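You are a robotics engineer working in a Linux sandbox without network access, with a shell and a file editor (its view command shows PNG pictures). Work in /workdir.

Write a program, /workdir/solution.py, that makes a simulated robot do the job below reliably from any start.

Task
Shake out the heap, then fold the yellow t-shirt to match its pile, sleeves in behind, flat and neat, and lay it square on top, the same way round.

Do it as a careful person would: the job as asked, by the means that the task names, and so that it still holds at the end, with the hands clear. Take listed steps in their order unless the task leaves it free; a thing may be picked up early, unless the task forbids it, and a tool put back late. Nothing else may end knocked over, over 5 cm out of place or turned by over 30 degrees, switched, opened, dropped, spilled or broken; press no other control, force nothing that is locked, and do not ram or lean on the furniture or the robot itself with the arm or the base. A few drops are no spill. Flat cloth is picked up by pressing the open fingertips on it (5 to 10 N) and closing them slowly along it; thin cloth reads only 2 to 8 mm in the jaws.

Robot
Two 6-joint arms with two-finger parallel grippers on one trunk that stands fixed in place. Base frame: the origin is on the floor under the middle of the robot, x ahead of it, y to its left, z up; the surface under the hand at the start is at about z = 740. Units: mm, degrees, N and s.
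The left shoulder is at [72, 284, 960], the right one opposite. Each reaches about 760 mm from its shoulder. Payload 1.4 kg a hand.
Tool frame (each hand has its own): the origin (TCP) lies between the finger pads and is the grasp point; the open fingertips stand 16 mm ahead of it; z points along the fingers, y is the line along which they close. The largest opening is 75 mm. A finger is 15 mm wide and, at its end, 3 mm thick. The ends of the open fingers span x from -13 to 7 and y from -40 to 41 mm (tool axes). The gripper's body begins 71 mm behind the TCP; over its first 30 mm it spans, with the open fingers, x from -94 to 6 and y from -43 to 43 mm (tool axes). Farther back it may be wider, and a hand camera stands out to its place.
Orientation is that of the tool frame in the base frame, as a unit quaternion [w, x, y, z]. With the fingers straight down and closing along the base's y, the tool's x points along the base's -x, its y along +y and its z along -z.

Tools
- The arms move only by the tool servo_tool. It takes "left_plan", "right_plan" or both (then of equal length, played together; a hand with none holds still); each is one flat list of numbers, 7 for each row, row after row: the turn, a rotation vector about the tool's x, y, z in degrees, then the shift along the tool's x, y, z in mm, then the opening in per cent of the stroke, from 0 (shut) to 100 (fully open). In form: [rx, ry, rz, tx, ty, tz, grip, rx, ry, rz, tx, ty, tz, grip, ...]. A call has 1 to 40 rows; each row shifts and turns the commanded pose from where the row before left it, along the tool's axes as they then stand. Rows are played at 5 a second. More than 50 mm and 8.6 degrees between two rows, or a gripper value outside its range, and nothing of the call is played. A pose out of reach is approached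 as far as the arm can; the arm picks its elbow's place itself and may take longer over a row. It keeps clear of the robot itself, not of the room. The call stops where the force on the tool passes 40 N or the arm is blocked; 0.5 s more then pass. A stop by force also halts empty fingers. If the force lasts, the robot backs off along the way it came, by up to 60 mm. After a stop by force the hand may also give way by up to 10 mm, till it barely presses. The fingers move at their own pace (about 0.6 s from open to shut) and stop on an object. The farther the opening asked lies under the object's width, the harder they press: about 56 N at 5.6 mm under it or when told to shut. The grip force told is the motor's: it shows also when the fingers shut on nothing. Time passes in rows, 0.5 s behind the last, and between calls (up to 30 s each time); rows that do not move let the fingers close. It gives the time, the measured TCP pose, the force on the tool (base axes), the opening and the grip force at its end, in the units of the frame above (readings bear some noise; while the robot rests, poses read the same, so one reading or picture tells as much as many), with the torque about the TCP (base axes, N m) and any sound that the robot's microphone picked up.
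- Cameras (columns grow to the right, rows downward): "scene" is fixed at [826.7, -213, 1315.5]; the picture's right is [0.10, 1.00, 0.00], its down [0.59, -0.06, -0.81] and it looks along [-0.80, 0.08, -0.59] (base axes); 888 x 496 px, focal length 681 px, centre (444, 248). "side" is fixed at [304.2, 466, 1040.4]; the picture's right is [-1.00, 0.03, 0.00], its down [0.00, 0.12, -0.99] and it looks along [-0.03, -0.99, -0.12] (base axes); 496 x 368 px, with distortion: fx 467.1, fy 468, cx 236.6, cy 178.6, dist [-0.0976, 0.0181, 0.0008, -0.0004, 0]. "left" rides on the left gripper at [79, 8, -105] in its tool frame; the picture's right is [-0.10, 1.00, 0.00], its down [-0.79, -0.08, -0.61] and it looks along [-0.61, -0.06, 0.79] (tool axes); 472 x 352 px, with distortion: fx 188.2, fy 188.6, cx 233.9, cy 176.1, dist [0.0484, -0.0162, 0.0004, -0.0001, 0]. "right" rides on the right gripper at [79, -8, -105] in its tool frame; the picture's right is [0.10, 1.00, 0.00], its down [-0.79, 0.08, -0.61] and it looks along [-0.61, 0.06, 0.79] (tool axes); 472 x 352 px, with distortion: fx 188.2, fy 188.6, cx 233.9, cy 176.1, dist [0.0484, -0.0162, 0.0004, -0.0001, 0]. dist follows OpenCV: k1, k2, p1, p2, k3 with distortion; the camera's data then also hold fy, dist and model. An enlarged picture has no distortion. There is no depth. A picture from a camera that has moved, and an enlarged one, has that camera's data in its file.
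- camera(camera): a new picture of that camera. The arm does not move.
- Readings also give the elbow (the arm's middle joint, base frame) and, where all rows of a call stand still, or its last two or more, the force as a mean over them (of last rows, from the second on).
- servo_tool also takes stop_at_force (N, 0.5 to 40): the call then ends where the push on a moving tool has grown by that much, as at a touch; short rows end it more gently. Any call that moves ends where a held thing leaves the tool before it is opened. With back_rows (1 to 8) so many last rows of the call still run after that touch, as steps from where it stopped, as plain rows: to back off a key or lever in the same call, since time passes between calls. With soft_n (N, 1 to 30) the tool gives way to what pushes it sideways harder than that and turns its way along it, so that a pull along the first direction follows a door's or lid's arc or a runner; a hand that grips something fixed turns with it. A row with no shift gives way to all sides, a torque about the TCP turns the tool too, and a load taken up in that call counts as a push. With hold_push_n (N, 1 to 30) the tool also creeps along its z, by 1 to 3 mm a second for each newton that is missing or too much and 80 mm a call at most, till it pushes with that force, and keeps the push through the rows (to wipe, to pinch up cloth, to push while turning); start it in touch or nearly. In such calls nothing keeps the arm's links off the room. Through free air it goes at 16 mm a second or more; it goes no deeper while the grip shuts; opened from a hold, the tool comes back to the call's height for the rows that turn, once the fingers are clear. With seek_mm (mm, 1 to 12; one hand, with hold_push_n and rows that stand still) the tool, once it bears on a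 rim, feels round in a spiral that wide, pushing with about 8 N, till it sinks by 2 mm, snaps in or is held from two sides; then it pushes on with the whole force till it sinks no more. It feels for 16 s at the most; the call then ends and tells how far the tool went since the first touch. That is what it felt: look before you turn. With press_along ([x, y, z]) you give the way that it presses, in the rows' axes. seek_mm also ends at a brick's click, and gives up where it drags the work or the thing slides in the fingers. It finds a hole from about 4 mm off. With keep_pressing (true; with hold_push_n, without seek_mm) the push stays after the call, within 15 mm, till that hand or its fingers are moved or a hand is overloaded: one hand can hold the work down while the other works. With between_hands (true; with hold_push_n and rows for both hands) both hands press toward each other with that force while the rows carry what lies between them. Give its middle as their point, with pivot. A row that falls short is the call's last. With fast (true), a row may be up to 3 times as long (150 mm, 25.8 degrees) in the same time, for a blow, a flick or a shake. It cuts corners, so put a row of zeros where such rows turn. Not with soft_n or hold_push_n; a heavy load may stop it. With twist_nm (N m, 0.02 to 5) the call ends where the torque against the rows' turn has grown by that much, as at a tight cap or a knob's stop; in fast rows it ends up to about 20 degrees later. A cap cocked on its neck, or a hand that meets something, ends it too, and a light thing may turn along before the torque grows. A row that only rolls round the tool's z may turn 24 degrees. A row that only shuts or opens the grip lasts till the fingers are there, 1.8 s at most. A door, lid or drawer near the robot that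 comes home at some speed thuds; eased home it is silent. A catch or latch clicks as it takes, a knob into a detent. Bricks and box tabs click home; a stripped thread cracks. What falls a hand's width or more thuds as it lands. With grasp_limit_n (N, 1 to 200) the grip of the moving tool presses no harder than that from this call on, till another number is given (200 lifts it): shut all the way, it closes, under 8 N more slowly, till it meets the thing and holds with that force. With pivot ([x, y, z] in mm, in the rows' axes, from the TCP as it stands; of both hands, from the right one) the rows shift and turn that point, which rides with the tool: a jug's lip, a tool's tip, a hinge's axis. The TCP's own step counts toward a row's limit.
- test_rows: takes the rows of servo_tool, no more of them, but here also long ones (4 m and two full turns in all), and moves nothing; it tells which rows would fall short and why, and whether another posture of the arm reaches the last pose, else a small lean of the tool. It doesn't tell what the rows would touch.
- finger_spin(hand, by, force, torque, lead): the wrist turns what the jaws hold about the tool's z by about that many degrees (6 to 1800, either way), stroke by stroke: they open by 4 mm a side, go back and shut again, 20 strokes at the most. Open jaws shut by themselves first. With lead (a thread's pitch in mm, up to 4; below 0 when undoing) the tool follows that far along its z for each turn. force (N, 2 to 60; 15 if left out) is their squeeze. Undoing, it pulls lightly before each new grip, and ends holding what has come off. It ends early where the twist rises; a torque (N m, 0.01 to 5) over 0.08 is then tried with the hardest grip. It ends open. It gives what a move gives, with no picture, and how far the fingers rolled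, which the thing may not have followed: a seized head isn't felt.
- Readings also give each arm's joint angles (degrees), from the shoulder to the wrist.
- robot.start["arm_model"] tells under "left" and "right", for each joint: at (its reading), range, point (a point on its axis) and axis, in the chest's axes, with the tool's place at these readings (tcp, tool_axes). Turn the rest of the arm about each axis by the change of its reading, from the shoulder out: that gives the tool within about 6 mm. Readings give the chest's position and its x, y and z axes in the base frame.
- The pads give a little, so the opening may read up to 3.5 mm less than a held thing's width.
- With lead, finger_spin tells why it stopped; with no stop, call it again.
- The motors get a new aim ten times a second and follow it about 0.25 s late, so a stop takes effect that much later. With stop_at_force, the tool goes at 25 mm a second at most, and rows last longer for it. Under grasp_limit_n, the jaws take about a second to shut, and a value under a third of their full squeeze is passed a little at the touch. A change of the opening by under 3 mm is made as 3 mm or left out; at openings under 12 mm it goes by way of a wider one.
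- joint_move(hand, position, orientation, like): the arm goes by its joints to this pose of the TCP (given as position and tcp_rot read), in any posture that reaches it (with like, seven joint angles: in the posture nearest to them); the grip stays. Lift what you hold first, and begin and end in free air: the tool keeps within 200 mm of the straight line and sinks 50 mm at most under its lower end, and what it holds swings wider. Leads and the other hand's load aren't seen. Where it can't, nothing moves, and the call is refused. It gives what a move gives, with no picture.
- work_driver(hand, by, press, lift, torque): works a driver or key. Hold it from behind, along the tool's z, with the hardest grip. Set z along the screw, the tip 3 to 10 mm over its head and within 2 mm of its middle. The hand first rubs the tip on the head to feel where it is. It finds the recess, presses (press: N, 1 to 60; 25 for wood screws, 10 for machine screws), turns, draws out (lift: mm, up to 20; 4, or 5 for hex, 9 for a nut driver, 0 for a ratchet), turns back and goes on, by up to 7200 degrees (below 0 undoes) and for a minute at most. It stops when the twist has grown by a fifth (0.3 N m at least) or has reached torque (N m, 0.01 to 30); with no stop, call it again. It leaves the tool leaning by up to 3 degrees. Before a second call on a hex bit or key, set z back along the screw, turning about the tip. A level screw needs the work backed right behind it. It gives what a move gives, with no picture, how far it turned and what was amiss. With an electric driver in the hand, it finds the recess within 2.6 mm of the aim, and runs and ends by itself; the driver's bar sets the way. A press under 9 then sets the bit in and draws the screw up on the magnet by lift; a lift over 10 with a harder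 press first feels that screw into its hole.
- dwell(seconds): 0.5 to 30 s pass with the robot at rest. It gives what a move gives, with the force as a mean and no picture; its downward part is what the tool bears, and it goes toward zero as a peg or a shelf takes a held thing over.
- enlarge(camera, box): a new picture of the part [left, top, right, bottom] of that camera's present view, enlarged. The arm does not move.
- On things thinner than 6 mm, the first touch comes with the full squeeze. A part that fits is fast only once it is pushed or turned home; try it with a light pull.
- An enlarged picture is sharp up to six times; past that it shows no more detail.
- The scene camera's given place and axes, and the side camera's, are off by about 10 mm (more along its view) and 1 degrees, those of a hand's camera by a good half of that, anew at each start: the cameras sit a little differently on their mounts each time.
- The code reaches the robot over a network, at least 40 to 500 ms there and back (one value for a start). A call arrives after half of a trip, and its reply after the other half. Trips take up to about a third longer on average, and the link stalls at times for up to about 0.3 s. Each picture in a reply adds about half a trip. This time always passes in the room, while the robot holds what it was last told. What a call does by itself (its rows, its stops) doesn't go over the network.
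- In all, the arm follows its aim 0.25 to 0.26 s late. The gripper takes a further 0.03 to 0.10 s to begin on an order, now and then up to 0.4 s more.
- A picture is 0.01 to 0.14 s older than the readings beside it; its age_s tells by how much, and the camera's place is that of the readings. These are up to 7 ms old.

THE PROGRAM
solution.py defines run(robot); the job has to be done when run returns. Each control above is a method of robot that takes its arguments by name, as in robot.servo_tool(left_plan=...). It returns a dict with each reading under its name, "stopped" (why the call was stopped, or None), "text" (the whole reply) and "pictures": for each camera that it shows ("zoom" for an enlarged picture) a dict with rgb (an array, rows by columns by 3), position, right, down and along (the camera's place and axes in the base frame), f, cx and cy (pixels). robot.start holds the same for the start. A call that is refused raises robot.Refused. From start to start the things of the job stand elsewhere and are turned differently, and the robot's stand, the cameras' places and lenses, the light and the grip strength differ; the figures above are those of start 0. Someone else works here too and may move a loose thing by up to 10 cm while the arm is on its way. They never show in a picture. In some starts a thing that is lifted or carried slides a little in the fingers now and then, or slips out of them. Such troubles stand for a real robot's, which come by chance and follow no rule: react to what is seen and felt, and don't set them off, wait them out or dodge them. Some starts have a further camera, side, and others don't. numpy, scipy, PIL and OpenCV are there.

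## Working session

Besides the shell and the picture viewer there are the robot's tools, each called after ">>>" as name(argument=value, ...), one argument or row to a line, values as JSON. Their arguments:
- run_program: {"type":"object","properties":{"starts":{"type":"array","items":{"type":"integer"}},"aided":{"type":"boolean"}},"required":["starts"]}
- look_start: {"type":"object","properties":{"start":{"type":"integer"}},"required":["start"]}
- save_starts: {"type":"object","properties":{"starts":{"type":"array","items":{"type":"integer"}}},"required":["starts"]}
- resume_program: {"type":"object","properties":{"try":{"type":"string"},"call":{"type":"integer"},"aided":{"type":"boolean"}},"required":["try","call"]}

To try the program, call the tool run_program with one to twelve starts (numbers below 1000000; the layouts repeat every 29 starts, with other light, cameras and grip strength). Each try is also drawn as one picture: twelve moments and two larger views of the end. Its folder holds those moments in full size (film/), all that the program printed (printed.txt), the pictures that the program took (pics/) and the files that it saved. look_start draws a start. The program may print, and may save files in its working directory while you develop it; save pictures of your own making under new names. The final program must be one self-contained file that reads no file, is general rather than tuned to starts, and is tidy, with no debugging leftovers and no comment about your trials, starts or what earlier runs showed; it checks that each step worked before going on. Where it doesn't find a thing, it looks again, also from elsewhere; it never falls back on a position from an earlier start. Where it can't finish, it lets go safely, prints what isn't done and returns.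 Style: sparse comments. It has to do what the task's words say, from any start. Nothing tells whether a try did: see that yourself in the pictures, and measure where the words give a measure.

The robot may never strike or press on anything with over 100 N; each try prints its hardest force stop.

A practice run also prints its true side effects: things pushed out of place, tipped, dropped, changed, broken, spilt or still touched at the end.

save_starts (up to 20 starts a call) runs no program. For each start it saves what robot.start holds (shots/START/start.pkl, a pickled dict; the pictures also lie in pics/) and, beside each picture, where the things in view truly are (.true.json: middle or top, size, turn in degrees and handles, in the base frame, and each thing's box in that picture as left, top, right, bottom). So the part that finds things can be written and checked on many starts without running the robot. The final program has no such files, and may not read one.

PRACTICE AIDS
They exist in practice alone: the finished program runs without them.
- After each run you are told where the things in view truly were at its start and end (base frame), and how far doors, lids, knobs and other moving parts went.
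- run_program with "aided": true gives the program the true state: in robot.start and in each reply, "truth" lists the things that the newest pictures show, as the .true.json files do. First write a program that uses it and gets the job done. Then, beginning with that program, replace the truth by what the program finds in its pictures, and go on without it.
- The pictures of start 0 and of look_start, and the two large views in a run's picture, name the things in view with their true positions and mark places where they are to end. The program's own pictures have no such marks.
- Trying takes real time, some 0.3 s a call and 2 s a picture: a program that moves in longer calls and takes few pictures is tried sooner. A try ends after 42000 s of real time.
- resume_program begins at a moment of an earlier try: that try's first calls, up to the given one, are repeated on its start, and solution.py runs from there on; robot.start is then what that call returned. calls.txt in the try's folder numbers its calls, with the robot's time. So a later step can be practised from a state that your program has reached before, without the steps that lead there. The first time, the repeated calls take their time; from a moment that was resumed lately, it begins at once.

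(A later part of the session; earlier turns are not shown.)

```bash
cd /workdir/dev; cat p_hands.py
```

```text
# ---------------------------------------------------------------- handling cloth

def tool_axes(closing, tilt=(0.0, 0.0)):
    """Fingers down and closing along a heading, then tilted by a horizontal vector of degrees."""
    return turned(np.r_[-left_of(tilt), 0]) @ rot(UP, closing - 90) @ rot(Y, 180)


Grip = namedtuple("Grip", "xy normal scoop tolerance turn", defaults=(0, 30.0, 0.0))
Bite = namedtuple("Bite", "p R opening shift scoop")


class Hands(Rig):
    shift, level = {}, 40.0

    def level_poses(self, hand, p, closings):
        """Poses at p with both fingertips level, for each closing heading and tilt, and how awkward each one is."""
        closing, tilt = (a.ravel() for a in np.meshgrid(closings, np.arange(-64, 65, 4.0), indexing="ij"))
        R = rot(UP, closing - 90) @ rot(Y, 180 - tilt)
        p = p + np.outer(7.5 * np.abs(np.sin(np.radians(tilt))), UP)
        roll = inverse(hand, p, R)[0][5]
        good = reachable(hand, p, R, self.front) & (slack(hand, p - 20 * UP, R) > 3) & (slack(hand, p + 50 * UP, R) > 3) & (abs(roll) < 104)
        cost = (tilt / 35) ** 2 + (roll / 200) ** 2 + (np.maximum(BEAM + 70 - (p + R @ BULK[0])[:, 0], 0) / 30) ** 2
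        return p, R, closing, roll, np.where(good, cost, np.inf)

    def pinch_axes(self, hand, grip, beside):
        """A level pose that closes along the grip's normal or near it, with room to turn and clear of the other hand."""
        p, R, closing, roll, cost = self.level_poses(hand, at(grip.xy), heading(grip.normal) + np.arange(0, 360, 7.5))
        cost += (wrap(closing - heading(grip.normal), 180) / grip.tolerance) ** 2 + (np.maximum(abs(roll - grip.turn) - 105, 0) / 30) ** 2
        for k in np.argsort(cost)[:np.isfinite(cost).sum()]:
            if not beside or gap({**beside, hand: (p[k], R[k])}) > CLEARANCE + 22:
                return p[k], R[k]
        raise OutOfReach("the cloth lies out of reach")

    def bite(self, p, R, normal, scoop, deeper):
        """How to close on the cloth. The inner fingertip stays and pins it; in a scoop the outer one starts on the table beyond its edge."""
        way = R[:2, 1] * np.sign(R[:2, 1] @ normal + 1e-6)
        if not scoop:
            return Bite(p - np.r_[normal * deeper, 0], R, 30.0, -way * 13 * min(1.0, 2 * way @ normal), False)
        steps = np.arange(0, 56, 2.0)
        rims = [steps[np.r_[sample(grown(self.mask, 4), p[:2] + side * np.outer(steps[:-1], way)) < 0.5, True].argmax()] for side in (1, -1)]
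        if sum(rims) <= 60:
            return Bite(p + np.r_[way * (rims[0] - rims[1]) / 2 - normal * deeper, 0], R, sum(rims) + 10, np.zeros(2), True)
        way, outer, inner = way * np.sign(rims[1] - rims[0] + 1), min(*rims, 32) + 4 - deeper, scoop + deeper
        tilted = rot(np.r_[left_of(way), 0], 8 - deeper / 2) @ R
        return Bite(p + np.r_[way * (outer - inner) / 2, 3], tilted, outer + inner, -way * (outer + inner - 5) / 2, True)

    def approach(self, poses, grips, above):
        paths = {}
        for h, (p, stance) in poses.items():
            now = self.target(h)[0]
            paths[h] = [(np.r_[now[:2], max(now[2], p[2] + 90)], None, None), (p + 90 * UP, stance, grips[h]), (p + above * UP, None, None)]
        self.go(speed=75, turn=16, **paths)

    def aim(self, hand, p, height):
        """The command that brings the hovering hand over p, by its own camera and its tracking error."""
        shift, agreement = misplacement(self.view(hand), self.mask, p[:2], height)
        lag, self.shift[hand] = self.position(hand) - self.target(hand)[0], shift
        self.note("aim", hand, shift, agreement, lag)
        if agreement < 0.6:
            raise Failed("the cloth is not where it was seen")
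        return p + np.r_[shift - lag[:2], 0]

    def depth(self, hand, p, extra):
        """How far below a surface the hand is commanded so as to press on it: the arm is softer the farther it reaches."""
        return np.interp(np.linalg.norm((p - BASE[hand])[:2]), [220, 350, 700], [4, 9 + extra, 24 + extra])

    def pressing(self, hand, p, depth):
        """The command that presses at p; a stretched arm would slide outward."""
        out = (p - BASE[hand])[:2]
        return p - np.r_[unit(out) * min(19, depth * np.interp(np.linalg.norm(out), [420, 560, 700], [0.1, 0.5, 0.62])), depth]

    def press(self, points, extra=0.0):
        """Sets the fingertips down until the soft arm gives way, and tells how deep each hand is then commanded."""
        depth = {h: self.depth(h, p, extra) for h, p in points.items()}
        paths = {h: [(p + 8 * UP, None, None), (self.pressing(h, p, depth[h]), None, None, 3)] for h, p in points.items()}
        for _ in range(4):
            self.go(speed=18, **paths)
            short = [h for h in points if self.position(h)[2] - self.target(h)[0][2] < 11 and self.force(h)[2] < 12]
            if not short:
                break
            depth.update({h: 1.2 * depth[h] + 4 for h in short})
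            paths = {h: [(self.pressing(h, p, depth[h]), None, None, 2)] for h, p in points.items()}
        return depth

    def pinch(self, **grips):
        """Takes the cloth at its edge; a hand that misses bites deeper, and at last with both fingertips on it."""
        chosen = {}
        for h, grip in grips.items():
            chosen[h] = self.pinch_axes(h, grip, chosen)
        empty = list(grips)
        for deeper in (0, 7, 12):
            self.close_on({h: self.bite(*chosen[h], unit(grips[h].normal), grips[h].scoop * (deeper < 10), deeper) for h in empty})
            empty = [h for h in grips if self.opening(h) < 1.5]
            if not empty:
                return
        raise Failed("the fingers did not catch the cloth")

    def close_on(self, bites):
        width = {h: b.opening / 0.75 for h, b in bites.items()}
        meet = {h: np.r_[b.shift, 0] for h, b in bites.items()}
        self.approach({h: (b.p, stance_of(h, b.p, b.R)) for h, b in bites.items()}, width, 34)
        points = {h: self.aim(h, b.p, 8 if b.scoop else 3) for h, b in bites.items()}
        depth = self.press(points, 3)
        self.note("pressed", *points)
        lead = {h: b.scoop * abs(left_of((b.p - BASE[h])[:2]) @ unit(b.shift) / 600) ** 2 for h, b in bites.items()}
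        steps = ((0.35, 0.6, 0), (0.7, 1, 2), (1, 0.8, 0), (1, 0.3, 3))
        self.go(**{h: [(self.pressing(h, p + meet[h] * (k + ahead * lead[h]), depth[h] + sink), None, width[h] * max(0, 1 - 1.2 * k))
                       for k, ahead, sink in steps] for h, p in points.items()})
        self.note("closed", *points)
        self.go(**{h: [(p + meet[h] + 12 * UP, None, 0)] for h, p in points.items()})
        self.note("pinched", *points)

    def holding(self, *hands):
        return all(self.opening(h) > 0.6 for h in hands)

    def tilted(self, hand, p, tilt, turn=0.0):
        """The stance at p that keeps the present closing heading, turned, and tilts the fingers."""
        return stance_of(hand, p, tool_axes(self.closing(hand) + turn, tilt))

    def let_go(self, width=36, **away):
        """Opens a little and draws the fingers off, each hand its given way, and up."""
        steps = ((2, 0, 0.6), (4, 1, 1), (12, 6, 1), (24, 22, 1), (36, 70, 1))
        self.go(**{h: [(self.target(h)[0] + np.r_[way * a, b], None, width * c) for a, b, c in steps] for h, way in away.items()})

    def closing(self, hand):
        R = axes_of(hand, *self.target(hand))
        upright = turned(np.degrees(np.arccos(-R[2, 2])) * unit(np.cross(R[:, 2], -UP))) @ R
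        return heading(upright[:2, 1])

    def upright(self, hand, p, closing, most=20):
        """A stance with the fingers down; the left hand leans away from the right arm when it comes near."""
        stance = stance_of(hand, p, tool_axes(closing))
        if hand == "right":
            return stance
        return 30, np.interp(p[:2] @ self.along, [-40, 100], [-25, 0]), np.clip(stance[2], -30, most)

    def pair(self, points, turn=0.0):
        """Poses for both hands close together, leaning apart as far as they must."""
        inward = unit((points["left"] - points["right"])[:2])
        for lean in range(0, 40, 4):
            stances = {"left": np.add(self.upright("left", points["left"], self.closing("left") + turn, 100), (lean, 0, 0)),
                       "right": self.tilted("right", points["right"], inward * lean, turn)}
            poses = {h: within_reach(h, points[h], stances[h], self.front) for h in BASE}
            if gap({h: (p, axes_of(h, p, stance)) for h, (p, stance) in poses.items()}) > CLEARANCE + 16:
                break
        return {h: (*pose, None) for h, pose in poses.items()}

    def take_line(self):
        """Notes how far apart the hands hold the cloth and how they stand to the line between them."""
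        line = (self.position("right") - self.position("left"))[:2]
        self.apart = np.linalg.norm(line)
        self.twist = {h: self.closing(h) - heading(line) for h in BASE}

    def line(self, middle, height, across):
        """Both hands holding the cloth along across, which points from the left hand to the right."""
        points = {h: at(middle + side * across * self.apart / 2, height) for h, side in zip(BASE, (-1, 1))}
        return {h: (p, self.upright(h, p, heading(across) + self.twist[h]), None) for h, p in points.items()}

    def both(self, rows):
        return {h: [row[h] for row in rows] for h in BASE}

    def stretch(self, middle, height, across, step):
        """Draws the hands apart until the cloth holds them back."""
        while self.apart < 520:
            self.apart += step
            self.go(**self.both([self.line(middle, height, across)]))
            span = np.linalg.norm(self.position("left") - self.position("right"))
            self.note("stretch", self.apart, span)
            if np.linalg.norm(self.target("left")[0] - self.target("right")[0]) > span + 16 or not self.holding(*BASE):
                self.apart = span + 2
                break

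    def clear_left(self):
        p = self.target("left")[0]
        self.go(speed=90, turn=18, left=[(0.5 * (p + PARKED["left"]) + 30 * UP, (25, 0, 0), None), (PARKED["left"], (10, 0, 0), 100)])

    def turn_over(self, outward, goal, arch):
        """Carries the edge in the right hand over to goal in an arch, turning the hand as the cloth turns."""
        start = self.position("right")[:2]
        turn = np.clip(-2 * wrap(self.closing("right") - heading(outward), 180), -60, 60)
        height = arch * np.linalg.norm(goal - start) / 2
        points = [at(start + (goal - start) * (1 - np.cos(a)) / 2, 13 + max(0, height - 10) * np.sin(a)) for a in np.radians([40, 70, 100, 130, 160, 180])]
        self.go(speed=35, turn=14, right=[(p, self.tilted("right", p, outward * 40 * k, turn * k), None) for p, k in zip(points, (0.1, 0.3, 0.55, 0.8, 1, 1))])
        self.note("folded", "right")
        self.let_go(right=-outward)

    def slide(self, start, goal, closing, turn, height=4.0, extra=3.0):
        """Presses the open fingertips on cloth and slides it over the table, turning it."""
        closings = np.arange(0, 360, 5.0)
        steps = [self.level_poses("right", at(start + (goal - start) * k, height), closings + turn * k) for k in np.linspace(0, 1, 7)]
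        costs = np.array([cost.reshape(len(closings), -1) for *_, cost in steps])
        rolls = np.take_along_axis(np.array([step[3] for step in steps]).reshape(costs.shape), costs.argmin(2)[..., None], 2)[..., 0]
        totals = costs.min(2).sum(0) + (wrap(closings - closing, 180) / 15) ** 2 + np.where(np.abs(np.diff(rolls, axis=0)).max(0) > 90, np.inf, 0)
        if np.isinf(totals.min()):
            raise OutOfReach("the cloth cannot be slid that far")
        picks = totals.argmin() * costs.shape[2] + costs[:, totals.argmin()].argmin(1)
        poses = [(p[k], stance_of("right", p[k], R[k])) for (p, R, *_), k in zip(steps, picks)]
        self.approach({"right": poses[0]}, {"right": 100}, 30)
        lag = np.r_[(self.position("right") - self.target("right")[0])[:2], 0]
        depth = self.press({"right": poses[0][0] - lag}, extra)["right"]
        self.note("pressed", "right")
        depths = depth * np.array([self.depth("right", p, extra) for p, _ in poses]) / self.depth("right", poses[0][0], extra)
        self.go(speed=22, turn=8, right=[(self.pressing("right", p, d), stance, None) for (p, stance), d in zip(poses[1:], depths[1:])])
        self.go(right=[(self.target("right")[0] + np.r_[goal - self.position("right")[:2], 0], None, None)])
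        self.note("slid", "right")
        self.go(right=[(at(goal, height + 15), None, None), (at(goal, height + 90), None, None)])

    def twist(self, xy, turn):
        """Turns a heap round with the fingers stuck into it."""
        height, grip, lift = VARIANT
        self.rise("right")
        self.go(right=[(at(xy, 150), (0, 0, turn / 2), 100)])
        self.go(speed=35, right=[(at(xy, height), None, None)])
        self.go(right=[(None, None, grip, 3), (at(xy, height + lift), None, None)])
        self.note("in heap", "right")
        self.go(speed=35, right=[(None, (0, 0, -turn / 2), None), (at(xy, height), None, None), (None, None, max(grip, 70), 2), (at(xy, 160), None, None)])

    def rise(self, *hands):
        low = [h for h in hands if self.target(h)[0][2] < TABLE + 110]
        if low:
            self.go(**{h: [(at(self.target(h)[0], 150), None, None)] for h in low})

    def draw(self, start, goal):
        """Draws the pile by the flat of a finger, pressing hard enough for all its shirts to come along, and feels its height."""
        out = start - BASE["right"][:2]
        p, way = at(start - unit(out) * np.clip(np.linalg.norm(out) - 705, 5, 50), self.level), np.r_[goal - start, 0]
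        self.rise("right")
        self.go(right=[(p + 80 * UP, (58, 0, 90), 0), (p + 20 * UP, None, None)])
        self.press({"right": p}, 34)
        self.note("on pile", "right")
        end = self.position("right") + way + 6 * UP
        self.go(speed=16, right=[(self.target("right")[0] + way, None, None)])
        self.go(speed=16, right=[(self.target("right")[0] + (end - self.position("right")) * [1, 1, 0], None, None)])
        self.note("drawn", "right")
        self.go(right=[(end + 12 * UP, None, None), (end + 110 * UP, (30, 0, 45), 100)])
        self.level = end[2] - TABLE

    def shunt(self, points):
        """Pushes along the table with the shut fingertips, through points with the way they face, and backs off."""
        roll = np.copysign(90, np.mean([wrap(heading(facing) - radial("right", xy)) for xy, facing in points]))

        def pose(xy, facing, short, height):
            reach = np.linalg.norm(xy - BASE["right"][:2])
            side = np.interp(reach, [520, 680], [26, 3]) * np.sin(np.radians(heading(facing) - radial("right", xy)))
            return at(xy - short * facing, height), (np.interp(reach, [450, 700], [32, 58]), side, roll), 0

        self.rise("right")
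        self.go(right=[pose(*points[0], 50, 130), pose(*points[0], 42, 36)])
        self.go(speed=16, right=[pose(*points[0], 38, 13)])
        lag = self.position("right") - self.target("right")[0]
        self.note("behind", "right")
        points = [(xy - lag[:2], facing) for xy, facing in points]
        self.go(speed=14, turn=5, right=[pose(*point, 0, 5 - lag[2]) for point in points])
        self.note("pushed", "right")
        self.go(right=[pose(*points[-1], 40, 14), pose(*points[-1], 70, 60), pose(*points[-1], 90, 150)])

    def survey(self, xy, near=-190, far=170):
        """Views from above of the table around xy."""
        head, radius = radial("right", xy), np.linalg.norm(xy - BASE["right"][:2])
        radii = np.clip(np.linspace(radius + near + 30, radius + far - 110, 3 if far - near > 300 else 2), 220, 500)
        self.rise("right")
        return [self.look("right", polar("right", head, r, 1000), (0, 0, 0)) for r in radii]

    def inspect(self, xy):
        """Two views of a small thing, from its left and from its right."""
        distance = np.linalg.norm(xy - BASE["right"][:2])
        radius, spread = np.clip(distance - 70, 240, 510), np.degrees(85 / distance)
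        lean = np.interp(distance, [580, 760], [0, 22])
        self.rise("right")
        return [self.look("right", polar("right", radial("right", xy) + side * spread, radius, 1000), (lean, 0, 0)) for side in (-1, 1)]

    def note(self, *what):
        pass
```

```bash
cd /workdir/dev; cat p_job.py
```

```text
# ---------------------------------------------------------------- pushing a stack

GYRATION = 77.0


def as_complex(xy):
    return xy[0] + 1j * xy[1]


def as_point(z):
    return np.stack([np.real(z), np.imag(z)], -1)


def pushed(middle, collar, size, side, lever, travel):
    """A stack pushed on one side, lever mm left of its middle: its middle and collar, and the finger's place and way (all complex)."""
    turn = -travel * lever / GYRATION ** 2
    facing = collar * 1j ** side
    middle = middle + travel * np.sinc(turn / 2 / np.pi) * facing * np.exp(1j * (turn / 2 - lever / 370))
    facing = facing * np.exp(1j * turn)
    return middle, collar * np.exp(1j * turn), middle + facing * (1j * lever - 8 - size[1 - side % 2] / 2), facing


def best_push(pile, goal, mm, degrees, margin):
    """The first of at most two pushes that bring the pile nearest to goal, or None if it is near enough."""
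    pushes = np.array(list(itertools.product(range(4), range(-54, 55, 9), range(15, 230, 15)))).T

    def miss(middle, collar):
        return (abs(middle - as_complex(goal.middle)) / mm) ** 2 + (np.angle(collar / as_complex(goal.collar), deg=True) / degrees) ** 2

    def outcomes(*place):
        cost = 0.7 + (pushes[2] / 250) ** 2
        for share in (0, 0.5, 1):
            middle, collar, finger, facing = pushed(*place, pile.size, *pushes[:2], share * pushes[2])
            out = finger - as_complex(BASE["right"])
            askew = abs(np.angle(facing / out, deg=True)) > np.interp(abs(out), [560, 700], [100, 45])
            cost = cost + 1e4 * (askew | (abs(out) > 718) | (share * sample(margin, as_point(middle)) < share * 58))
        return middle, collar, cost

    now = as_complex(pile.middle), as_complex(pile.collar)
    middle, collar, cost = outcomes(*now)
    allowed = np.nonzero(cost < 1e4)[0]
    *later, more = outcomes(middle[allowed, None], collar[allowed, None])
    totals = cost[allowed] + np.minimum(miss(middle, collar)[allowed], (more + miss(*later)).min(1))
    return pushes[:, allowed[totals.argmin()]] if len(allowed) and totals.min() < miss(*now) else None


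# ---------------------------------------------------------------- the job

WIDTH = 178.0


class Job(Hands):
    home = None

    def spot(self, along, inset):
        return self.along * along + self.into * (self.edge + inset)

    def learn_bench(self):
        views = self.calibrate()
        self.note("views", "cal", views)
        top, raised = TopView(views), TopView(views, 30)
        surface = pieces(grown(grown(top.surely_table, -4), 4))[0]
        self.front = front_edge(surface)
        self.into, self.along, self.edge = self.front[:2], left_of(self.front[:2]), self.front[2]
        self.margin = -distances(inside(cv2.convexHull(outline(surface).astype(np.float32))[:, 0]))
        found = [m for m in pieces(raised.cloth, 9000) if (raised.yellow & m).sum() > 0.7 * m.sum()]
        if len(found) < 2:
            raise Failed("the heap and the pile were not both found")
        pile = max(found, key=lambda m: Box(m, self.into).fill + (raised.blue & m).sum() * 1e-3)
        heap = next(m for m in found if m is not pile)
        self.middle = GRID[heap].mean(0)
        clutter = ~top.table & (top.quality > 0.2) & (GRID @ self.into > self.edge + 50) & (GRID @ self.along < self.middle @ self.along)
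        self.clutter = grown(grown(clutter & ~grown(heap, 45), -6), 6)
        self.home = self.pile = self.find(GRID[pile].mean(0), self.level)

    def find(self, xy, height, collar=None):
        """Measures a folded stack near xy, looking again from elsewhere if it is not well in view."""
        for aside in (0, 0, 90, -180):
            xy = xy + aside * self.along
            try:
                views = self.inspect(xy)
                self.note("views", "find", views)
                box = measure(views, xy, height, collar)
            except Failed:
                continue
            self.note("box", box)
            if np.linalg.norm(box.middle - xy) < 50 and min(box.size) > 135:
                return box
            xy = box.middle
        raise Failed("the folded shirts are not to be seen")

    def look_at_shirt(self, xy=None):
        self.middle = self.middle if xy is None else xy
        for xy in (self.middle, self.spot(60, 150), self.spot(250, 200)):
            views = self.survey(xy)
            self.note("views", "shirt", views)
            top = TopView(views, 4)
            found = pieces(top.cloth & ~grown(self.clutter, 10) & ~grown(self.pile.mask, 14), 9000)
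            if found:
                self.mask = min(found, key=lambda m: np.linalg.norm(GRID[m] - self.middle, axis=1).min())
                self.middle, self.print_up = GRID[self.mask].mean(0), (top.red & self.mask).sum() > 40
                self.views = views
                self.cloth = GRID[self.mask & (GRID @ self.into > self.edge + 6)]
                return self.note("checkpoint")
        raise Failed("the shirt is not to be seen")

    def release(self):
        """Puts down what the hands hold and clears them."""
        held = [h for h in BASE if self.grip[h] < 5 and self.holding(h)]
        if any(self.target(h)[0][2] > TABLE + 170 for h in held):
            self.take_line()
            rows = [self.line(self.spot(along, 180), height, self.into) for along, height in ((210, 330), (70, 100))]
            with suppress(Failed):
                self.go(speed=40, **self.both(rows))
        self.go(**{h: [(None, None, 60, 2)] for h in BASE})
        for clear in (lambda: self.rise(*BASE), self.clear_left, lambda: self.park("right"), self.clear_left):
            with suppress(Failed):
                clear()

    def attempt(self, step, *arguments):
        """Runs a step, and tells whether it went through; after a failure the hands are clear."""
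        try:
            step(*arguments)
            return True
        except Failed as failure:
            self.note("FAILED", failure)
            self.release()
            return False

    # -- the pile

    def draw_pile(self, goal, within):
        for _ in range(3):
            if np.linalg.norm(self.pile.middle - goal) < within:
                return
            self.attempt(self.draw, self.pile.middle, goal)
            self.pile = self.find(goal, self.level)

    def push_pile(self, goal, mm, degrees, height):
        for _ in range(5):
            push = best_push(self.pile, goal, mm, degrees, self.margin)
            if push is None:
                return
            place = as_complex(self.pile.middle), as_complex(self.pile.collar)
            middle, collar, finger, facing = (as_point(z) for z in pushed(*place, self.home.size, *push[:2], np.linspace(0, push[2], 8)))
            self.note("push", push, uv(middle[-1]), 45 - heading(collar[-1]))
            self.attempt(self.shunt, list(zip(finger, facing)))
            self.pile = self.find(middle[-1], height, collar[-1])

    def make_room(self):
        """Pushes the pile along the table, as far as it can be fetched from, if it stands where the shirt has to lie."""
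        for shift in np.arange(350 - (GRID[self.pile.mask] @ self.along).min(), 35, -10):
            goal = self.pile.middle + shift * self.along
            if np.linalg.norm(goal - BASE["right"][:2]) < 730 and sample(self.margin, goal[None])[0] > 72:
                return self.push_pile(self.pile.moved(goal, 0), 26, 40, self.level)

    # -- shaking out

    def first_free(self, inset, width, room):
        """How far along the table a line across it keeps that much room to the other things."""
        for along in range(-140, 100, 10):
            if not sample(self.clutter, np.linspace(self.spot(along - room, inset), self.spot(along - room, inset + width), 40)).any():
                return along
        raise Failed("there is no room for the shirt")

    def lane(self, along, inset, angle, length):
        """Where the middle of the held edge starts and ends: between the pile and the other things, and within reach."""
        limit = (GRID[self.pile.mask] @ self.along).min() + 15
        first = max(self.first_free(inset - 150, 380, 45), min(along, int(limit - length - 25)))
        for along, nearer in itertools.product(range(first, 120, 15), (0, 15, 30, 60)):
            across, end = toward(heading(self.into) - angle), self.spot(along, inset - nearer)
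            start = end + left_of(across) * np.clip(limit - along, length + 25, length + 65)
            rows = [self.line(start, length + 50, across), self.line(end, 5, across), self.line(end - 20 * across, 70, across)]
            if all(lean_for("left", *row["left"][:2], self.front) is not None for row in rows) and self.possible(**self.both(rows)):
                return start, end
        raise Failed("there is no room to lay the shirt out")

    def shake_and_lay(self, along, inset, angle, step):
        """Lifts what both hands hold, stretches and shakes it, and draws it out over the table, away from the pile."""
        across, length = toward(heading(self.into) - angle), HEM[1]
        self.take_line()
        now = {h: self.target(h)[0] for h in BASE}
        over = self.spot(230, min(inset + 20, 600 - self.edge))
        shift = np.r_[(over - (now["left"] + now["right"])[:2] / 2) * 0.3, 140]
        path = lambda *points: self.both([self.line(xy, height, across) for xy, height in points])
        self.go(speed=55, **self.both([{h: (now[h] + shift, None, None) for h in BASE}, self.line(over, length + 40, across)]))
        self.stretch(over, length + 40, across, step)
        self.note("hung", *BASE)
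        if not self.holding(*BASE):
            raise Failed("the shirt slipped out of the fingers")
        self.go(speed=140, turn=20, **path(*[(over, length + lift) for lift in (120, 25, 120, 25, 50)]))
        length = np.interp(self.apart, [300, 400], [length, length - 70])
        start, end = self.lane(along, inset, angle, length)
        way = unit(end - start)
        self.note("lane", uv(start), uv(end), self.apart)
        self.go(speed=25, **path((start, length + 50)))
        self.go(speed=42, **path((start + way * 12, length - 50), (end - way * length * 0.6, length * 0.42), (end - way * 50, 28), (end, 6)))
        self.note("laid", *BASE)
        self.let_go(left=-across * 0.5, right=way * 0.5)
        self.clear_left()
        self.middle = end - way * length / 2

    def turn_heap(self):
        """Turns the heap till its print faces away from the pile, so that the shirt will come down on its face."""
        for _ in range(3):
            red = np.vstack([v.on_plane(np.argwhere((classes(v)[..., 2] > 0.5) & v.clear)[:, ::-1], 25) for v in self.views]) - self.middle
            red = red[np.linalg.norm(red, axis=1) < 120]
            turn = wrap(heading(-self.along) - heading(np.median(red, axis=0))) if len(red) > 15 else 180
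            self.note("heap", len(red), turn)
            if abs(turn) < 25:
                return
            self.twist(self.middle, turn)
            self.look_at_shirt()

    def open_heap(self, slant):
        self.turn_heap()
        way = unit(self.into - slant * self.along)
        left, right = extreme(self.cloth, -way), extreme(self.cloth, way)
        self.pinch(left=Grip(left, toward(radial("left", left) + 90), 0, 25), right=Grip(right, way, 0, 45, -40))
        self.shake_and_lay(-70, np.clip(530 - self.edge, 125, 180), 3, 50)

    def lay_by_end(self, down):
        """Takes the two corners at the end that down points to and lays the shirt again."""
        far = left_of(down) * np.sign(left_of(down) @ self.into)
        end = self.cloth[self.cloth @ down > (self.cloth @ down).max() - 130]
        self.pinch(left=Grip(extreme(end, down - far, 36), down), right=Grip(extreme(end, down + far, 26), down + far, 11, 60, -20 * np.sign(down @ self.along)))
        self.shake_and_lay(-95, 190, 14, 20)

    def lay_again(self, shape, tries):
        try:
            if self.mask.sum() < 0.38 * shape.area().sum():
                self.open_heap((1, -1, 0)[tries % 3])
            else:
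                self.lay_by_end(shape.down if shape.misfit(POINTS[:, 1] > 230) < 9 else self.along)
        except OutOfReach:
            way = 70 * unit(self.spot(150, 100) - self.middle)
            self.slide(self.middle, self.middle + way, heading(way) + 90, 0)

    def flatten(self):
        """Lays the shirt out until it lies flat on its face."""
        for tries in range(5):
            self.look_at_shirt()
            shape = fit_shirt(self.mask, heading(self.along))
            sleeves = min(self.half_width(shape, sign, 60, 170) for sign in (1, -1))
            self.note("fit", shape.misfit(PART != "sleeve"), sleeves, shape.misfit(POINTS[:, 1] > 230), self.mask.sum() / shape.area().sum(), self.print_up, uv(shape.neck), uv(shape.down * 100))
            if shape.misfit(PART != "sleeve") < 7 and sleeves > 165 and self.mask.sum() > 0.88 * shape.area().sum():
                if self.print_up:
                    raise Failed("face up")
                return shape
            self.attempt(self.lay_again, shape, tries)
        raise Failed("the shirt could not be laid out flat")

    # -- folding

    def half_width(self, shape, sign, top, bottom):
        """How far the cloth reaches out on one side, between two levels below the neck."""
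        across, down = (shape.local(GRID[self.mask]) * [sign, 1]).T
        return np.percentile([across[abs(down - level) < 5].max(initial=0) for level in range(top, bottom, 10)], 70)

    def fold_edge(self, shape, sign, xy, normal, line, arch, rise):
        """Takes the edge at xy and turns it over a line that far from the shirt's middle."""
        self.note("edge", uv(xy), shape.local(xy), line)
        self.pinch(right=Grip(xy, normal, 11, 35))
        across, down = shape.local(self.position("right")[:2] - self.shift["right"]) * [sign, 1]
        self.note("held at", across, down)
        self.turn_over(sign * shape.across, shape.place((sign * (2 * line - across), down - rise)) + self.shift["right"], arch)

    def drag(self, shape, way, turn, lead):
        """Slides the shirt by a point ahead of its middle and so far to one side that it also turns; gives its new place."""
        self.note("drag", uv(way), turn)
        before, length = self.middle, np.linalg.norm(way)
        per_mm = np.degrees(length / (135 ** 2 + lead ** 2))
        lever = np.clip(turn / per_mm, -90, 90) * abs(unit(way) @ shape.across)
        start = before + unit(way) * lead - left_of(unit(way)) * lever
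        spin = rot(UP, lever * per_mm)[:2, :2]
        self.attempt(self.slide, start, before + way + spin @ (start - before), heading(shape.down), lever * per_mm)
        self.look_at_shirt(before + way)
        return Shape(self.middle + spin @ (shape.neck - before), spin @ shape.down)

    def bring_to_front(self, shape, side):
        """Draws the shirt to the table's front edge, where both hands reach it; side is the one that still lies open."""
        limit = (GRID[self.pile.mask] @ self.along).min()
        goal = self.spot(max(min(105, limit - 225), self.first_free(20, 200, 30) + HEM[1] / 2), 115)
        for _ in range(2):
            way = goal - shape.place((0, HEM[1] / 2))
            if np.linalg.norm(way) > 30:
                shape = refit(self.drag(shape, way, wrap(heading(-self.along) - heading(shape.down)), 70), self.mask, side)
        return shape

    def fold_side(self, shape, sign, line, first):
        """Turns one side in: first the corner of the hem, then the sleeve, which takes the rest along."""
        corners = 0
        for _ in range(6):
            outward, local = sign * shape.across, shape.local(GRID[self.mask]) * [sign, 1]
            sleeve, skirt = (local[:, 0] > 135) & (local[:, 1] < 215), (local[:, 0] > 112) & (local[:, 1] > 320)
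            overhang = self.edge + 14 - (GRID[self.mask][sleeve | skirt] @ self.into).min(initial=1e4)
            self.note("side", sign, sleeve.sum(), skirt.sum(), overhang, [self.half_width(shape, sign, a, a + 60) for a in (50, 140, 230, 320)], uv(shape.neck), uv(shape.down * 100))
            if overhang > 0:
                shape = refit(self.drag(shape, (overhang + 18) * self.into, 0, 80), self.mask, 0 if first else sign)
                continue
            if skirt.sum() >= 40 and corners < 3:
                corner = extreme(GRID[self.mask][local[:, 1] > 280], outward + 0.8 * shape.down, 28)
                self.attempt(self.fold_edge, shape, sign, corner, unit(outward + 0.25 * shape.down), 84 - 7 * corners, 1.0, 18)
                corners += 1
            elif sleeve.sum() >= 60:
                normal = unit(outward - 0.17 * shape.down)
                self.attempt(self.fold_edge, shape, sign, extreme(GRID[self.mask][sleeve], normal, 28), normal, line + 7, 0.8, 8)
            else:
                return shape
            self.look_at_shirt()
            shape = refit(shape, self.mask, -sign) if first else shape
        raise Failed("a side of the shirt would not stay folded")

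    def fold_in_half(self, strip):
        """Turns the collar end of the strip over onto its hem end."""
        down, far = -strip.collar, strip.across * np.sign(strip.across @ self.into)
        out = {"left": -far, "right": far}
        self.pinch(**{h: Grip(extreme(self.cloth, out[h] - down, 26), 0.3 * out[h] - down, 14) for h in BASE})
        first = {h: self.position(h)[:2] for h in BASE}
        tips = {h: [extreme(self.cloth, out[h] + side * down, 26) + self.shift[h] for side in (-1, 1)] for h in BASE}
        aside = np.mean([(hem - shoulder) @ far for shoulder, hem in tips.values()])
        way = {h: down * ((shoulder + hem - 2 * first[h]) @ down + 4) + far * aside for h, (shoulder, hem) in tips.items()}
        rows = []
        for a in np.radians([35, 65, 95, 125, 150, 168, 180]):
            points = {h: at(first[h] + way[h] * (1 - np.cos(a)) / 2, 18 + (0.37 * way[h] @ down - 18) * np.sin(a)) for h in BASE}
            rows.append(self.pair(points))
        self.go(speed=36, **self.both(rows))
        self.note("halved", *BASE)
        self.note("snap")
        self.let_go(**{h: unit(down + 0.6 * out[h]) for h in BASE})
        self.note("snap")
        self.clear_left()

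    def fold(self):
        shape = self.flatten()
        far = np.sign(shape.across @ self.into)
        shape = self.bring_to_front(self.fold_side(shape, -far, WIDTH / 2, True), far)
        shape = self.fold_side(shape, far, np.clip(WIDTH - self.half_width(shape, -far, 60, 200), 80, 98), False)
        self.note("box", Box(self.mask, -shape.down))
        return self.halve(Box(self.mask, -shape.down))

    def halve(self, strip):
        for _ in range(3):
            self.attempt(self.fold_in_half, strip)
            self.look_at_shirt(strip.middle - 90 * strip.collar)
            strip = Box(self.mask, strip.collar)
            if strip.size[1] < HEM[1] - 60:
                return self.find(strip.middle, 22, -strip.collar)
        raise Failed("the shirt could not be folded in half")

    # -- stacking

    def draw_onto(self, pack, pile):
        """Takes the folded shirt by the ends of its fold and draws it up over the pile's collar edge, low so that it stays shut."""
        self.mask, self.cloth = pack.mask, GRID[pack.mask]
        near = pack.across * np.sign(pack.across @ -self.into)
        out = {"left": near, "right": -near}
        self.pinch(**{h: Grip(extreme(self.cloth, out[h] - pack.collar, 30) - 4 * out[h], 0.15 * out[h] - pack.collar, 10, 20) for h in BASE})
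        local = {h: np.array([pack.across, pack.collar]) @ (self.position(h)[:2] - self.shift[h] + 5 * out[h] - pack.middle) for h in BASE}
        self.note("held at", local["left"], local["right"])
        rows, travel = [], np.linalg.norm(pile.middle - pack.middle)
        for short, height in ((travel - 12, 10), (215, 45), (150, 58), (80, 48), (30, 30), (-4, 14)):
            box = pack.between(pile, min(1.0, (travel - short) / (travel - 100)))
            box.middle = box.middle + (short - (box.middle - pile.middle) @ pile.collar) * pile.collar
            rows.append(self.pair({h: at(box.place(*local[h]) + self.shift[h], self.level + height) for h in BASE}, pack.turn_to(box)))
        self.go(speed=20, **self.both(rows))
        self.note("laid", *BASE)
        self.note("snap")
        self.let_go(**{h: unit(0.4 * out[h] - pile.collar) for h in BASE})
        self.clear_left()

    def stack(self, pack):
        """Both hands are needed to move the folded shirt, so the pile is brought to where both reach."""
        self.pile = self.find(self.pile.middle, self.level)
        beside = pack.middle - 240 * pack.collar
        beside += self.into * max(0, self.edge + 100 - beside @ self.into)
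        self.draw_pile(self.spot(beside @ self.along + 45, 105), 45)
        self.push_pile(pack.moved(beside + 100 * (self.along + self.into), 0), 130, 7, self.level)
        self.draw_pile(beside, 28)
        self.note("checkpoint")
        self.draw_onto(self.find(pack.middle, 22, pack.collar), self.pile)
        self.pile = self.find(self.pile.middle, self.level + 14, self.pile.collar)
        self.note("checkpoint")
        self.push_pile(self.home, 22, 14, self.level + 14)
```

```bash
cd /workdir/dev; cat p_see.py; cat e61.py; cat ed.py; cat mk.py; cat all.sh
```

```text
# ---------------------------------------------------------------- seeing

CELL = 2.0
ORIGIN = np.array([-40.0, -880.0])
GRID = ORIGIN + CELL * np.stack(np.meshgrid(np.arange(540), np.arange(560), indexing="ij"), -1)


def chroma(rgb):
    logs = np.log(cv2.GaussianBlur(rgb.astype(np.float32), (0, 0), 0.8) + 4)
    return logs[..., :2] - logs[..., 1:]


def table_colour(views, clear):
    tints = np.vstack([chroma(v.rgb)[clear][::7] for v in views])
    colour = np.median(tints[tints[:, 0] < np.percentile(tints[:, 0], 20)], axis=0)
    for _ in range(4):
        colour = tints[np.linalg.norm(tints - colour, axis=1) < 0.06].mean(0)
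    return colour


def classes(view):
    """Per pixel, from 0 to 1: yellow cloth, bare table, red print, blue print."""
    a, b = np.moveaxis(chroma(view.rgb) - view.colour, -1, 0)
    soft = lambda x: np.clip(0.5 + x / 0.08, 0, 1)
    yellow = soft(np.minimum.reduce([a - 0.19, b - 0.05, 0.32 + 0.6 * b - a]))
    table = soft(np.minimum(0.15 - a, b + 0.12))
    return np.dstack([yellow, table, soft(a - 0.62 - 0.7 * np.maximum(b, 0)), soft(np.minimum(-0.27 - b, 0.45 - a))]).astype(np.float32)


def disc(mm):
    size = 2 * int(mm / CELL) + 1
    return cv2.getStructuringElement(cv2.MORPH_ELLIPSE, (size, size))


def grown(mask, mm):
    return (cv2.dilate if mm > 0 else cv2.erode)(mask.astype(np.uint8), disc(abs(mm))) > 0


def pieces(mask, least=1500.0):
    labels, count = ndimage.label(mask)
    areas = np.bincount(labels.ravel())[1:] * CELL ** 2
    return [labels == k + 1 for k in np.argsort(-areas) if areas[k] >= least]


def sample(field, points):
    cells = np.moveaxis((np.asarray(points, float) - ORIGIN) / CELL, -1, 0)
    return ndimage.map_coordinates(field.astype(np.float32), cells.reshape(2, -1), order=1, mode="nearest").reshape(cells.shape[1:])


def outline(mask):
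    contours, _ = cv2.findContours(mask.astype(np.uint8), cv2.RETR_EXTERNAL, cv2.CHAIN_APPROX_NONE)
    return ORIGIN + CELL * max(contours, key=len)[:, 0, ::-1]


def inside(polygon):
    cells = ((np.asarray(polygon) - ORIGIN) / CELL)[:, ::-1]
    return cv2.fillPoly(np.zeros(GRID.shape[:2], np.uint8), [np.round(cells * 8).astype(np.int32)], 1, shift=3) > 0


class TopView:
    """The views drawn onto a level plane. Cloth is what no good view sees as bare table."""

    def __init__(self, views, height=3.0):
        plane = np.dstack([GRID, np.full(GRID.shape[:2], TABLE + height)]).astype(np.float32)
        layers, steep = [], []
        for v in views:
            u, w = np.moveaxis(v.project(plane).astype(np.float32), -1, 0)
            layers.append(cv2.remap(np.dstack([classes(v), v.rgb]), u, w, cv2.INTER_LINEAR))
            ray = plane - v.p
            span = np.linalg.norm(ray, axis=-1)
            steep.append(cv2.remap(v.clear.astype(np.uint8), u, w, cv2.INTER_NEAREST) * (ray[..., 2] / span) ** 2 * 400 / span)
        layers, steep = np.array(layers), np.array(steep, np.float32)
        weight = (steep / (steep.max(0) + 1e-6)) ** 8
        blend = np.einsum("vij,vijc->ijc", weight, layers) / (weight.sum(0)[..., None] + 1e-6)
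        self.quality = steep.max(0)
        self.rgb = blend[..., 4:]
        good = steep > 0.3 * self.quality
        self.table = np.max(layers[..., 1] * good, axis=0) > 0.5
        self.surely_table = np.sum((layers[..., 1] > 0.5) * good, axis=0) > 0.8 * good.sum(0)
        self.yellow, self.red, self.blue = (blend[..., k] > 0.5 for k in (0, 2, 3))
        body = grown(grown((self.yellow | self.blue | self.red) & ~self.table, -3), 3)
        self.cloth = ndimage.binary_fill_holes(grown(grown(body, 6), -6)) & ~self.table


def patch(view, xy, reach, height):
    """The square of a level plane around xy as a view shows it (1 for cloth, -1 for table, else 0), and its points."""
    points = ORIGIN + CELL * (np.stack(np.mgrid[-reach:reach + 1, -reach:reach + 1], -1) + np.round((xy - ORIGIN) / CELL))
    u, w = np.moveaxis(view.project(np.dstack([points, np.full(points.shape[:2], TABLE + height)])).astype(np.float32), -1, 0)
    kinds = classes(view)
    lit = view.rgb.max(2) > 0.25 * np.percentile(view.rgb, 90)
    return cv2.remap((kinds[..., 0] - kinds[..., 1]) * lit, u, w, cv2.INTER_LINEAR), points


def best_shift(score, cost):
    search = len(score) // 2
    shifts = CELL * np.stack(np.mgrid[-search:search + 1, -search:search + 1], -1)
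    best = np.unravel_index(np.argmax(score - (shifts ** 2).sum(-1) * cost), score.shape)
    return shifts[best], score[best]


def misplacement(view, mask, xy, height=3.0):
    """How far the cloth near xy, as a close view shows it, lies from where it was mapped, and how well the two then agree."""
    seen, points = patch(view, xy, 39, height)
    seen = seen[11:-11, 11:-11]
    shift, score = best_shift(cv2.matchTemplate(2 * sample(mask, points) - 1, seen, cv2.TM_CCORR) / (np.abs(seen).sum() + 50), 1e-4)
    return -shift, score


def align(views, mask):
    """Shifts a row of views so that each shows the edges of the flat cloth where its neighbour does."""
    layers, shifts = [], [np.zeros(2)]
    for v in views:
        seen, points = patch(v, GRID[mask].mean(0), 150, 3)
        layers.append(seen * (np.linalg.norm(points - v.p[:2], axis=-1) < v.p[2] - TABLE))
    near = sample(grown(mask, 24), points)
    for first, second in zip(layers, layers[1:]):
        weight = near * abs(second) * grown(grown(abs(first) > 0.5, 8), -28)
        score = -cv2.matchTemplate(first, second[10:-10, 10:-10], cv2.TM_SQDIFF, mask=weight[10:-10, 10:-10])
        shifts.append(shifts[-1] + best_shift(score, 0.4)[0])
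    for v, shift in zip(views, shifts - np.mean(shifts, axis=0)):
        v.p = v.p + np.r_[shift, 0]


def to_rim(mask, xy, way):
    steps = np.arange(0, 100, 1.0)
    return steps[np.r_[sample(mask, xy + np.outer(steps[:-1], way)) < 0.5, True].argmax()]


def extreme(points, direction, depth=23.0):
    """The middle of the cloth that lies farthest along a direction."""
    reach = points @ unit(direction)
    tip = points[reach.argmax()]
    return points[(reach > reach.max() - depth) & (np.linalg.norm(points - tip, axis=1) < 100)].mean(0)


def distances(mask):
    """Signed distance to the mask's edge, positive outside."""
    inner, outer = (cv2.distanceTransform(m.astype(np.uint8), cv2.DIST_L2, 5) for m in (mask, ~mask))
    return CELL * np.where(mask, 0.5 - inner, outer - 0.5)


# Half the outline of a flat t-shirt: across from its middle, and down from beside the neck.
HALF = np.array([(0, 15), (30, 12), (48, 0), (125, 38), (230, 100), (176, 168), (145, 152), (145, 390), (0, 390)], float)
EDGES = ("neck", "neck", "shoulder", "sleeve", "sleeve", "sleeve", "side", "hem")
HEM = HALF[7]
TRACE = [(name, sign, p * [sign, 1]) for sign in (1, -1) for name, a, b in zip(EDGES, HALF, HALF[1:])
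         for p in np.linspace(a, b, int(np.linalg.norm(b - a) / 12) + 1, endpoint=False)]
PART, SIDE, POINTS = (np.array(column) for column in zip(*TRACE))


class Shape:
    """A flat t-shirt's place on the table."""

    def __init__(self, neck, down):
        self.neck, self.down, self.across = np.asarray(neck, float), unit(down), left_of(unit(down))

    def place(self, points):
        return self.neck + np.asarray(points, float) @ [self.across, self.down]

    def local(self, points):
        return (points - self.neck) @ np.transpose([self.across, self.down])

    def misfit(self, points):
        return np.minimum(np.abs(self.off[points]), 20).sum() / max(1, points.sum())

    def area(self):
        return inside(self.place(np.vstack([HALF, HALF[::-1] * [-1, 1]])))


def fit_shirt(mask, axis):
    """The flat t-shirt, lying roughly along that heading, whose outline follows the mask best."""
    field, middle = distances(mask), np.array([0.0, 190.0])
    weight = np.where(PART == "sleeve", 0.5, 1.0)
    centres = GRID[mask].mean(0) + np.mgrid[-72:73:12, -72:73:12].reshape(2, -1).T

    def cost(centres, angle, limit):
        shape = Shape((0, 0), toward(angle))
        off = np.abs(sample(field, centres[:, None] + shape.place(POINTS - middle)))
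        return np.minimum(off, limit) @ weight / weight.sum()

    angles = axis + np.r_[-36:37:6, 144:217:6]
    coarse = np.array([cost(centres, angle, 30) for angle in angles])
    starts = np.argsort(coarse.min(1))[:6]
    best = min((minimize(lambda x: cost(x[None, :2], x[2], 20)[0], x, method="Nelder-Mead",
                         options=dict(initial_simplex=x + np.vstack([np.zeros(3), np.diag([6, 6, 3])]), xatol=0.3, fatol=0.02))
                for x in (np.r_[centres[coarse[k].argmin()], angles[k]] for k in starts)), key=lambda r: r.fun)
    shape = Shape(best.x[:2] - toward(best.x[2]) * middle[1], toward(best.x[2]))
    shape.off = sample(field, shape.place(POINTS))
    return shape


def refit(shape, mask, sides):
    """The shape followed by its neck, its hem and the sides that still lie open."""
    field, points = distances(mask), POINTS[(abs(POINTS[:, 0]) < 66) | np.isin(SIDE, sides)]
    weight = np.where(points[:, 1] < 20, 4, 1)
    moved = lambda x: Shape(shape.neck + x[:2], toward(heading(shape.down) + x[2]))
    best = minimize(lambda x: np.minimum(np.abs(sample(field, moved(x).place(points))), 20) @ weight / weight.sum(), np.zeros(3), method="Nelder-Mead",
                    options=dict(initial_simplex=np.vstack([np.zeros(3), np.diag([8, 8, 3])]), xatol=0.3, fatol=0.02))
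    return moved(best.x)


def front_edge(surface):
    """The table's edge that faces the robot, as a unit normal into the table and its distance."""
    rim = outline(surface)
    best = 0
    for angle in np.arange(-80, 80, 0.5):
        into = toward(angle)
        facing = rim[(sample(surface, rim + 25 * into) > 0.5) & (sample(surface, rim - 25 * into) < 0.5)]
        counts = np.convolve(np.histogram(facing @ into, np.arange(150, 600, 2))[0], np.ones(4), "same")
        if counts.max() > best:
            best, points = counts.max(), facing[np.abs(facing @ into - 150 - 2 * counts.argmax()) < 6]
    normal = np.linalg.svd(points - points.mean(0), full_matrices=False)[2][1]
    normal *= np.sign(normal @ points[0])
    return np.r_[normal, np.mean(points @ normal)]


class Box:
    """A folded shirt's outline: its middle, the way its collar points, its width and its length."""

    def __init__(self, mask, collar):
        rim = outline(mask)
        angle = cv2.minAreaRect(rim.astype(np.float32))[2]
        self.collar = toward(heading(collar) + wrap(angle - heading(collar), 90))
        self.across = left_of(self.collar)
        low, high = np.percentile(rim @ np.transpose([self.across, self.collar]), [6, 94], axis=0)
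        self.middle = (low + high) / 2 @ [self.across, self.collar]
        self.size = high - low
        self.fill = mask.sum() * CELL ** 2 / np.prod(self.size)

    def place(self, across, along):
        return self.middle + across * self.across + along * self.collar

    def moved(self, middle, turn):
        box = copy.copy(self)
        box.middle, box.collar = middle, toward(heading(self.collar) + turn)
        box.across = left_of(box.collar)
        return box

    def turn_to(self, other):
        return wrap(heading(other.collar) - heading(self.collar))

    def between(self, other, k):
        return self.moved(self.middle + k * (other.middle - self.middle), k * self.turn_to(other))


def nearest(masks, xy):
    if not masks:
        raise Failed("no yellow cloth is to be seen")
    return min(masks, key=lambda m: np.linalg.norm(GRID[m].mean(0) - xy))


def measure(views, near, height, collar=None):
    """The outline of a flat stack of cloth: what covers both the table and the plane of its top."""
    low, top = TopView(views, 0.2 * height), TopView(views, 0.8 * height)
    mask = nearest(pieces(grown(grown(low.cloth & top.cloth, -8), 8), 12000), near)
    red, blue = (GRID[layer & mask] for layer in (top.red, top.blue))
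    if collar is None:
        if min(len(red), len(blue)) < 30:
            raise Failed("the print on the pile is not to be seen")
        collar = left_of(np.linalg.svd(blue - blue.mean(0), full_matrices=False)[2][0])
        collar *= np.sign(collar @ (red.mean(0) - blue.mean(0)))
    box = Box(mask, collar)
    box.mask, box.red = mask, red
    return box

VARIANT = (35, 100, 0)


def run(robot):
    global VARIANT
    g, _ = begin(robot)
    VARIANT = {0: (35, 100, 0), 6: (55, 0, 0), 7: (8, 100, 0), 9: (55, 0, 40), 10: (35, 100, 0), 21: (35, 40, 0)}.get(g.robot.number, VARIANT)
    try:
        g.learn_bench()
        g.make_room()
        g.stack(g.fold())
    except Failed as failure:
        say("GAVE UP", failure)
        g.release()
    say("END", g.robot.t, "home", uv(g.home.middle), "pile", uv(g.pile.middle), g.home.turn_to(g.pile))
def sub(f,a,b):
    s=open(f).read()
    assert s.count(a)==1,(f,a,s.count(a))
    open(f,'w').write(s.replace(a,b))
def cut(f,a,b,new):
    s=open(f).read(); i=s.index(a); j=s.index(b,i) if b else len(s)
    open(f,'w').write(s[:i]+new+s[j:])
G,R,S,H,J='p_geo.py','p_rig.py','p_see.py','p_hands.py','p_job.py'
import sys,base64
# mk.py experiment.py [checkpoint.pkl]
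parts=[open('/workdir/dev/'+f).read() for f in ('p_geo.py','p_rig.py','p_see.py','p_hands.py','p_job.py','dv.py')]
res='RESUME = None\n' if len(sys.argv)<3 or sys.argv[2]=='-' else 'RESUME = "%s"\n'%base64.b64encode(open(sys.argv[2],'rb').read()).decode()
extra=''.join(a+'\n' for a in sys.argv[3:])
open('/workdir/solution.py','w').write(''.join(parts)+'\n'+res+extra+open('/workdir/dev/'+sys.argv[1]).read())
compile(open('/workdir/solution.py').read(),'s','exec')
#!/bin/bash
cd /workdir/dev; for s in ${@:-$(seq 0 28)}; do echo $s; done | xargs -P2 -I{} sh -c 'python3 fake.py {} 2>&1 | tail -2 | cut -c1-230'
```

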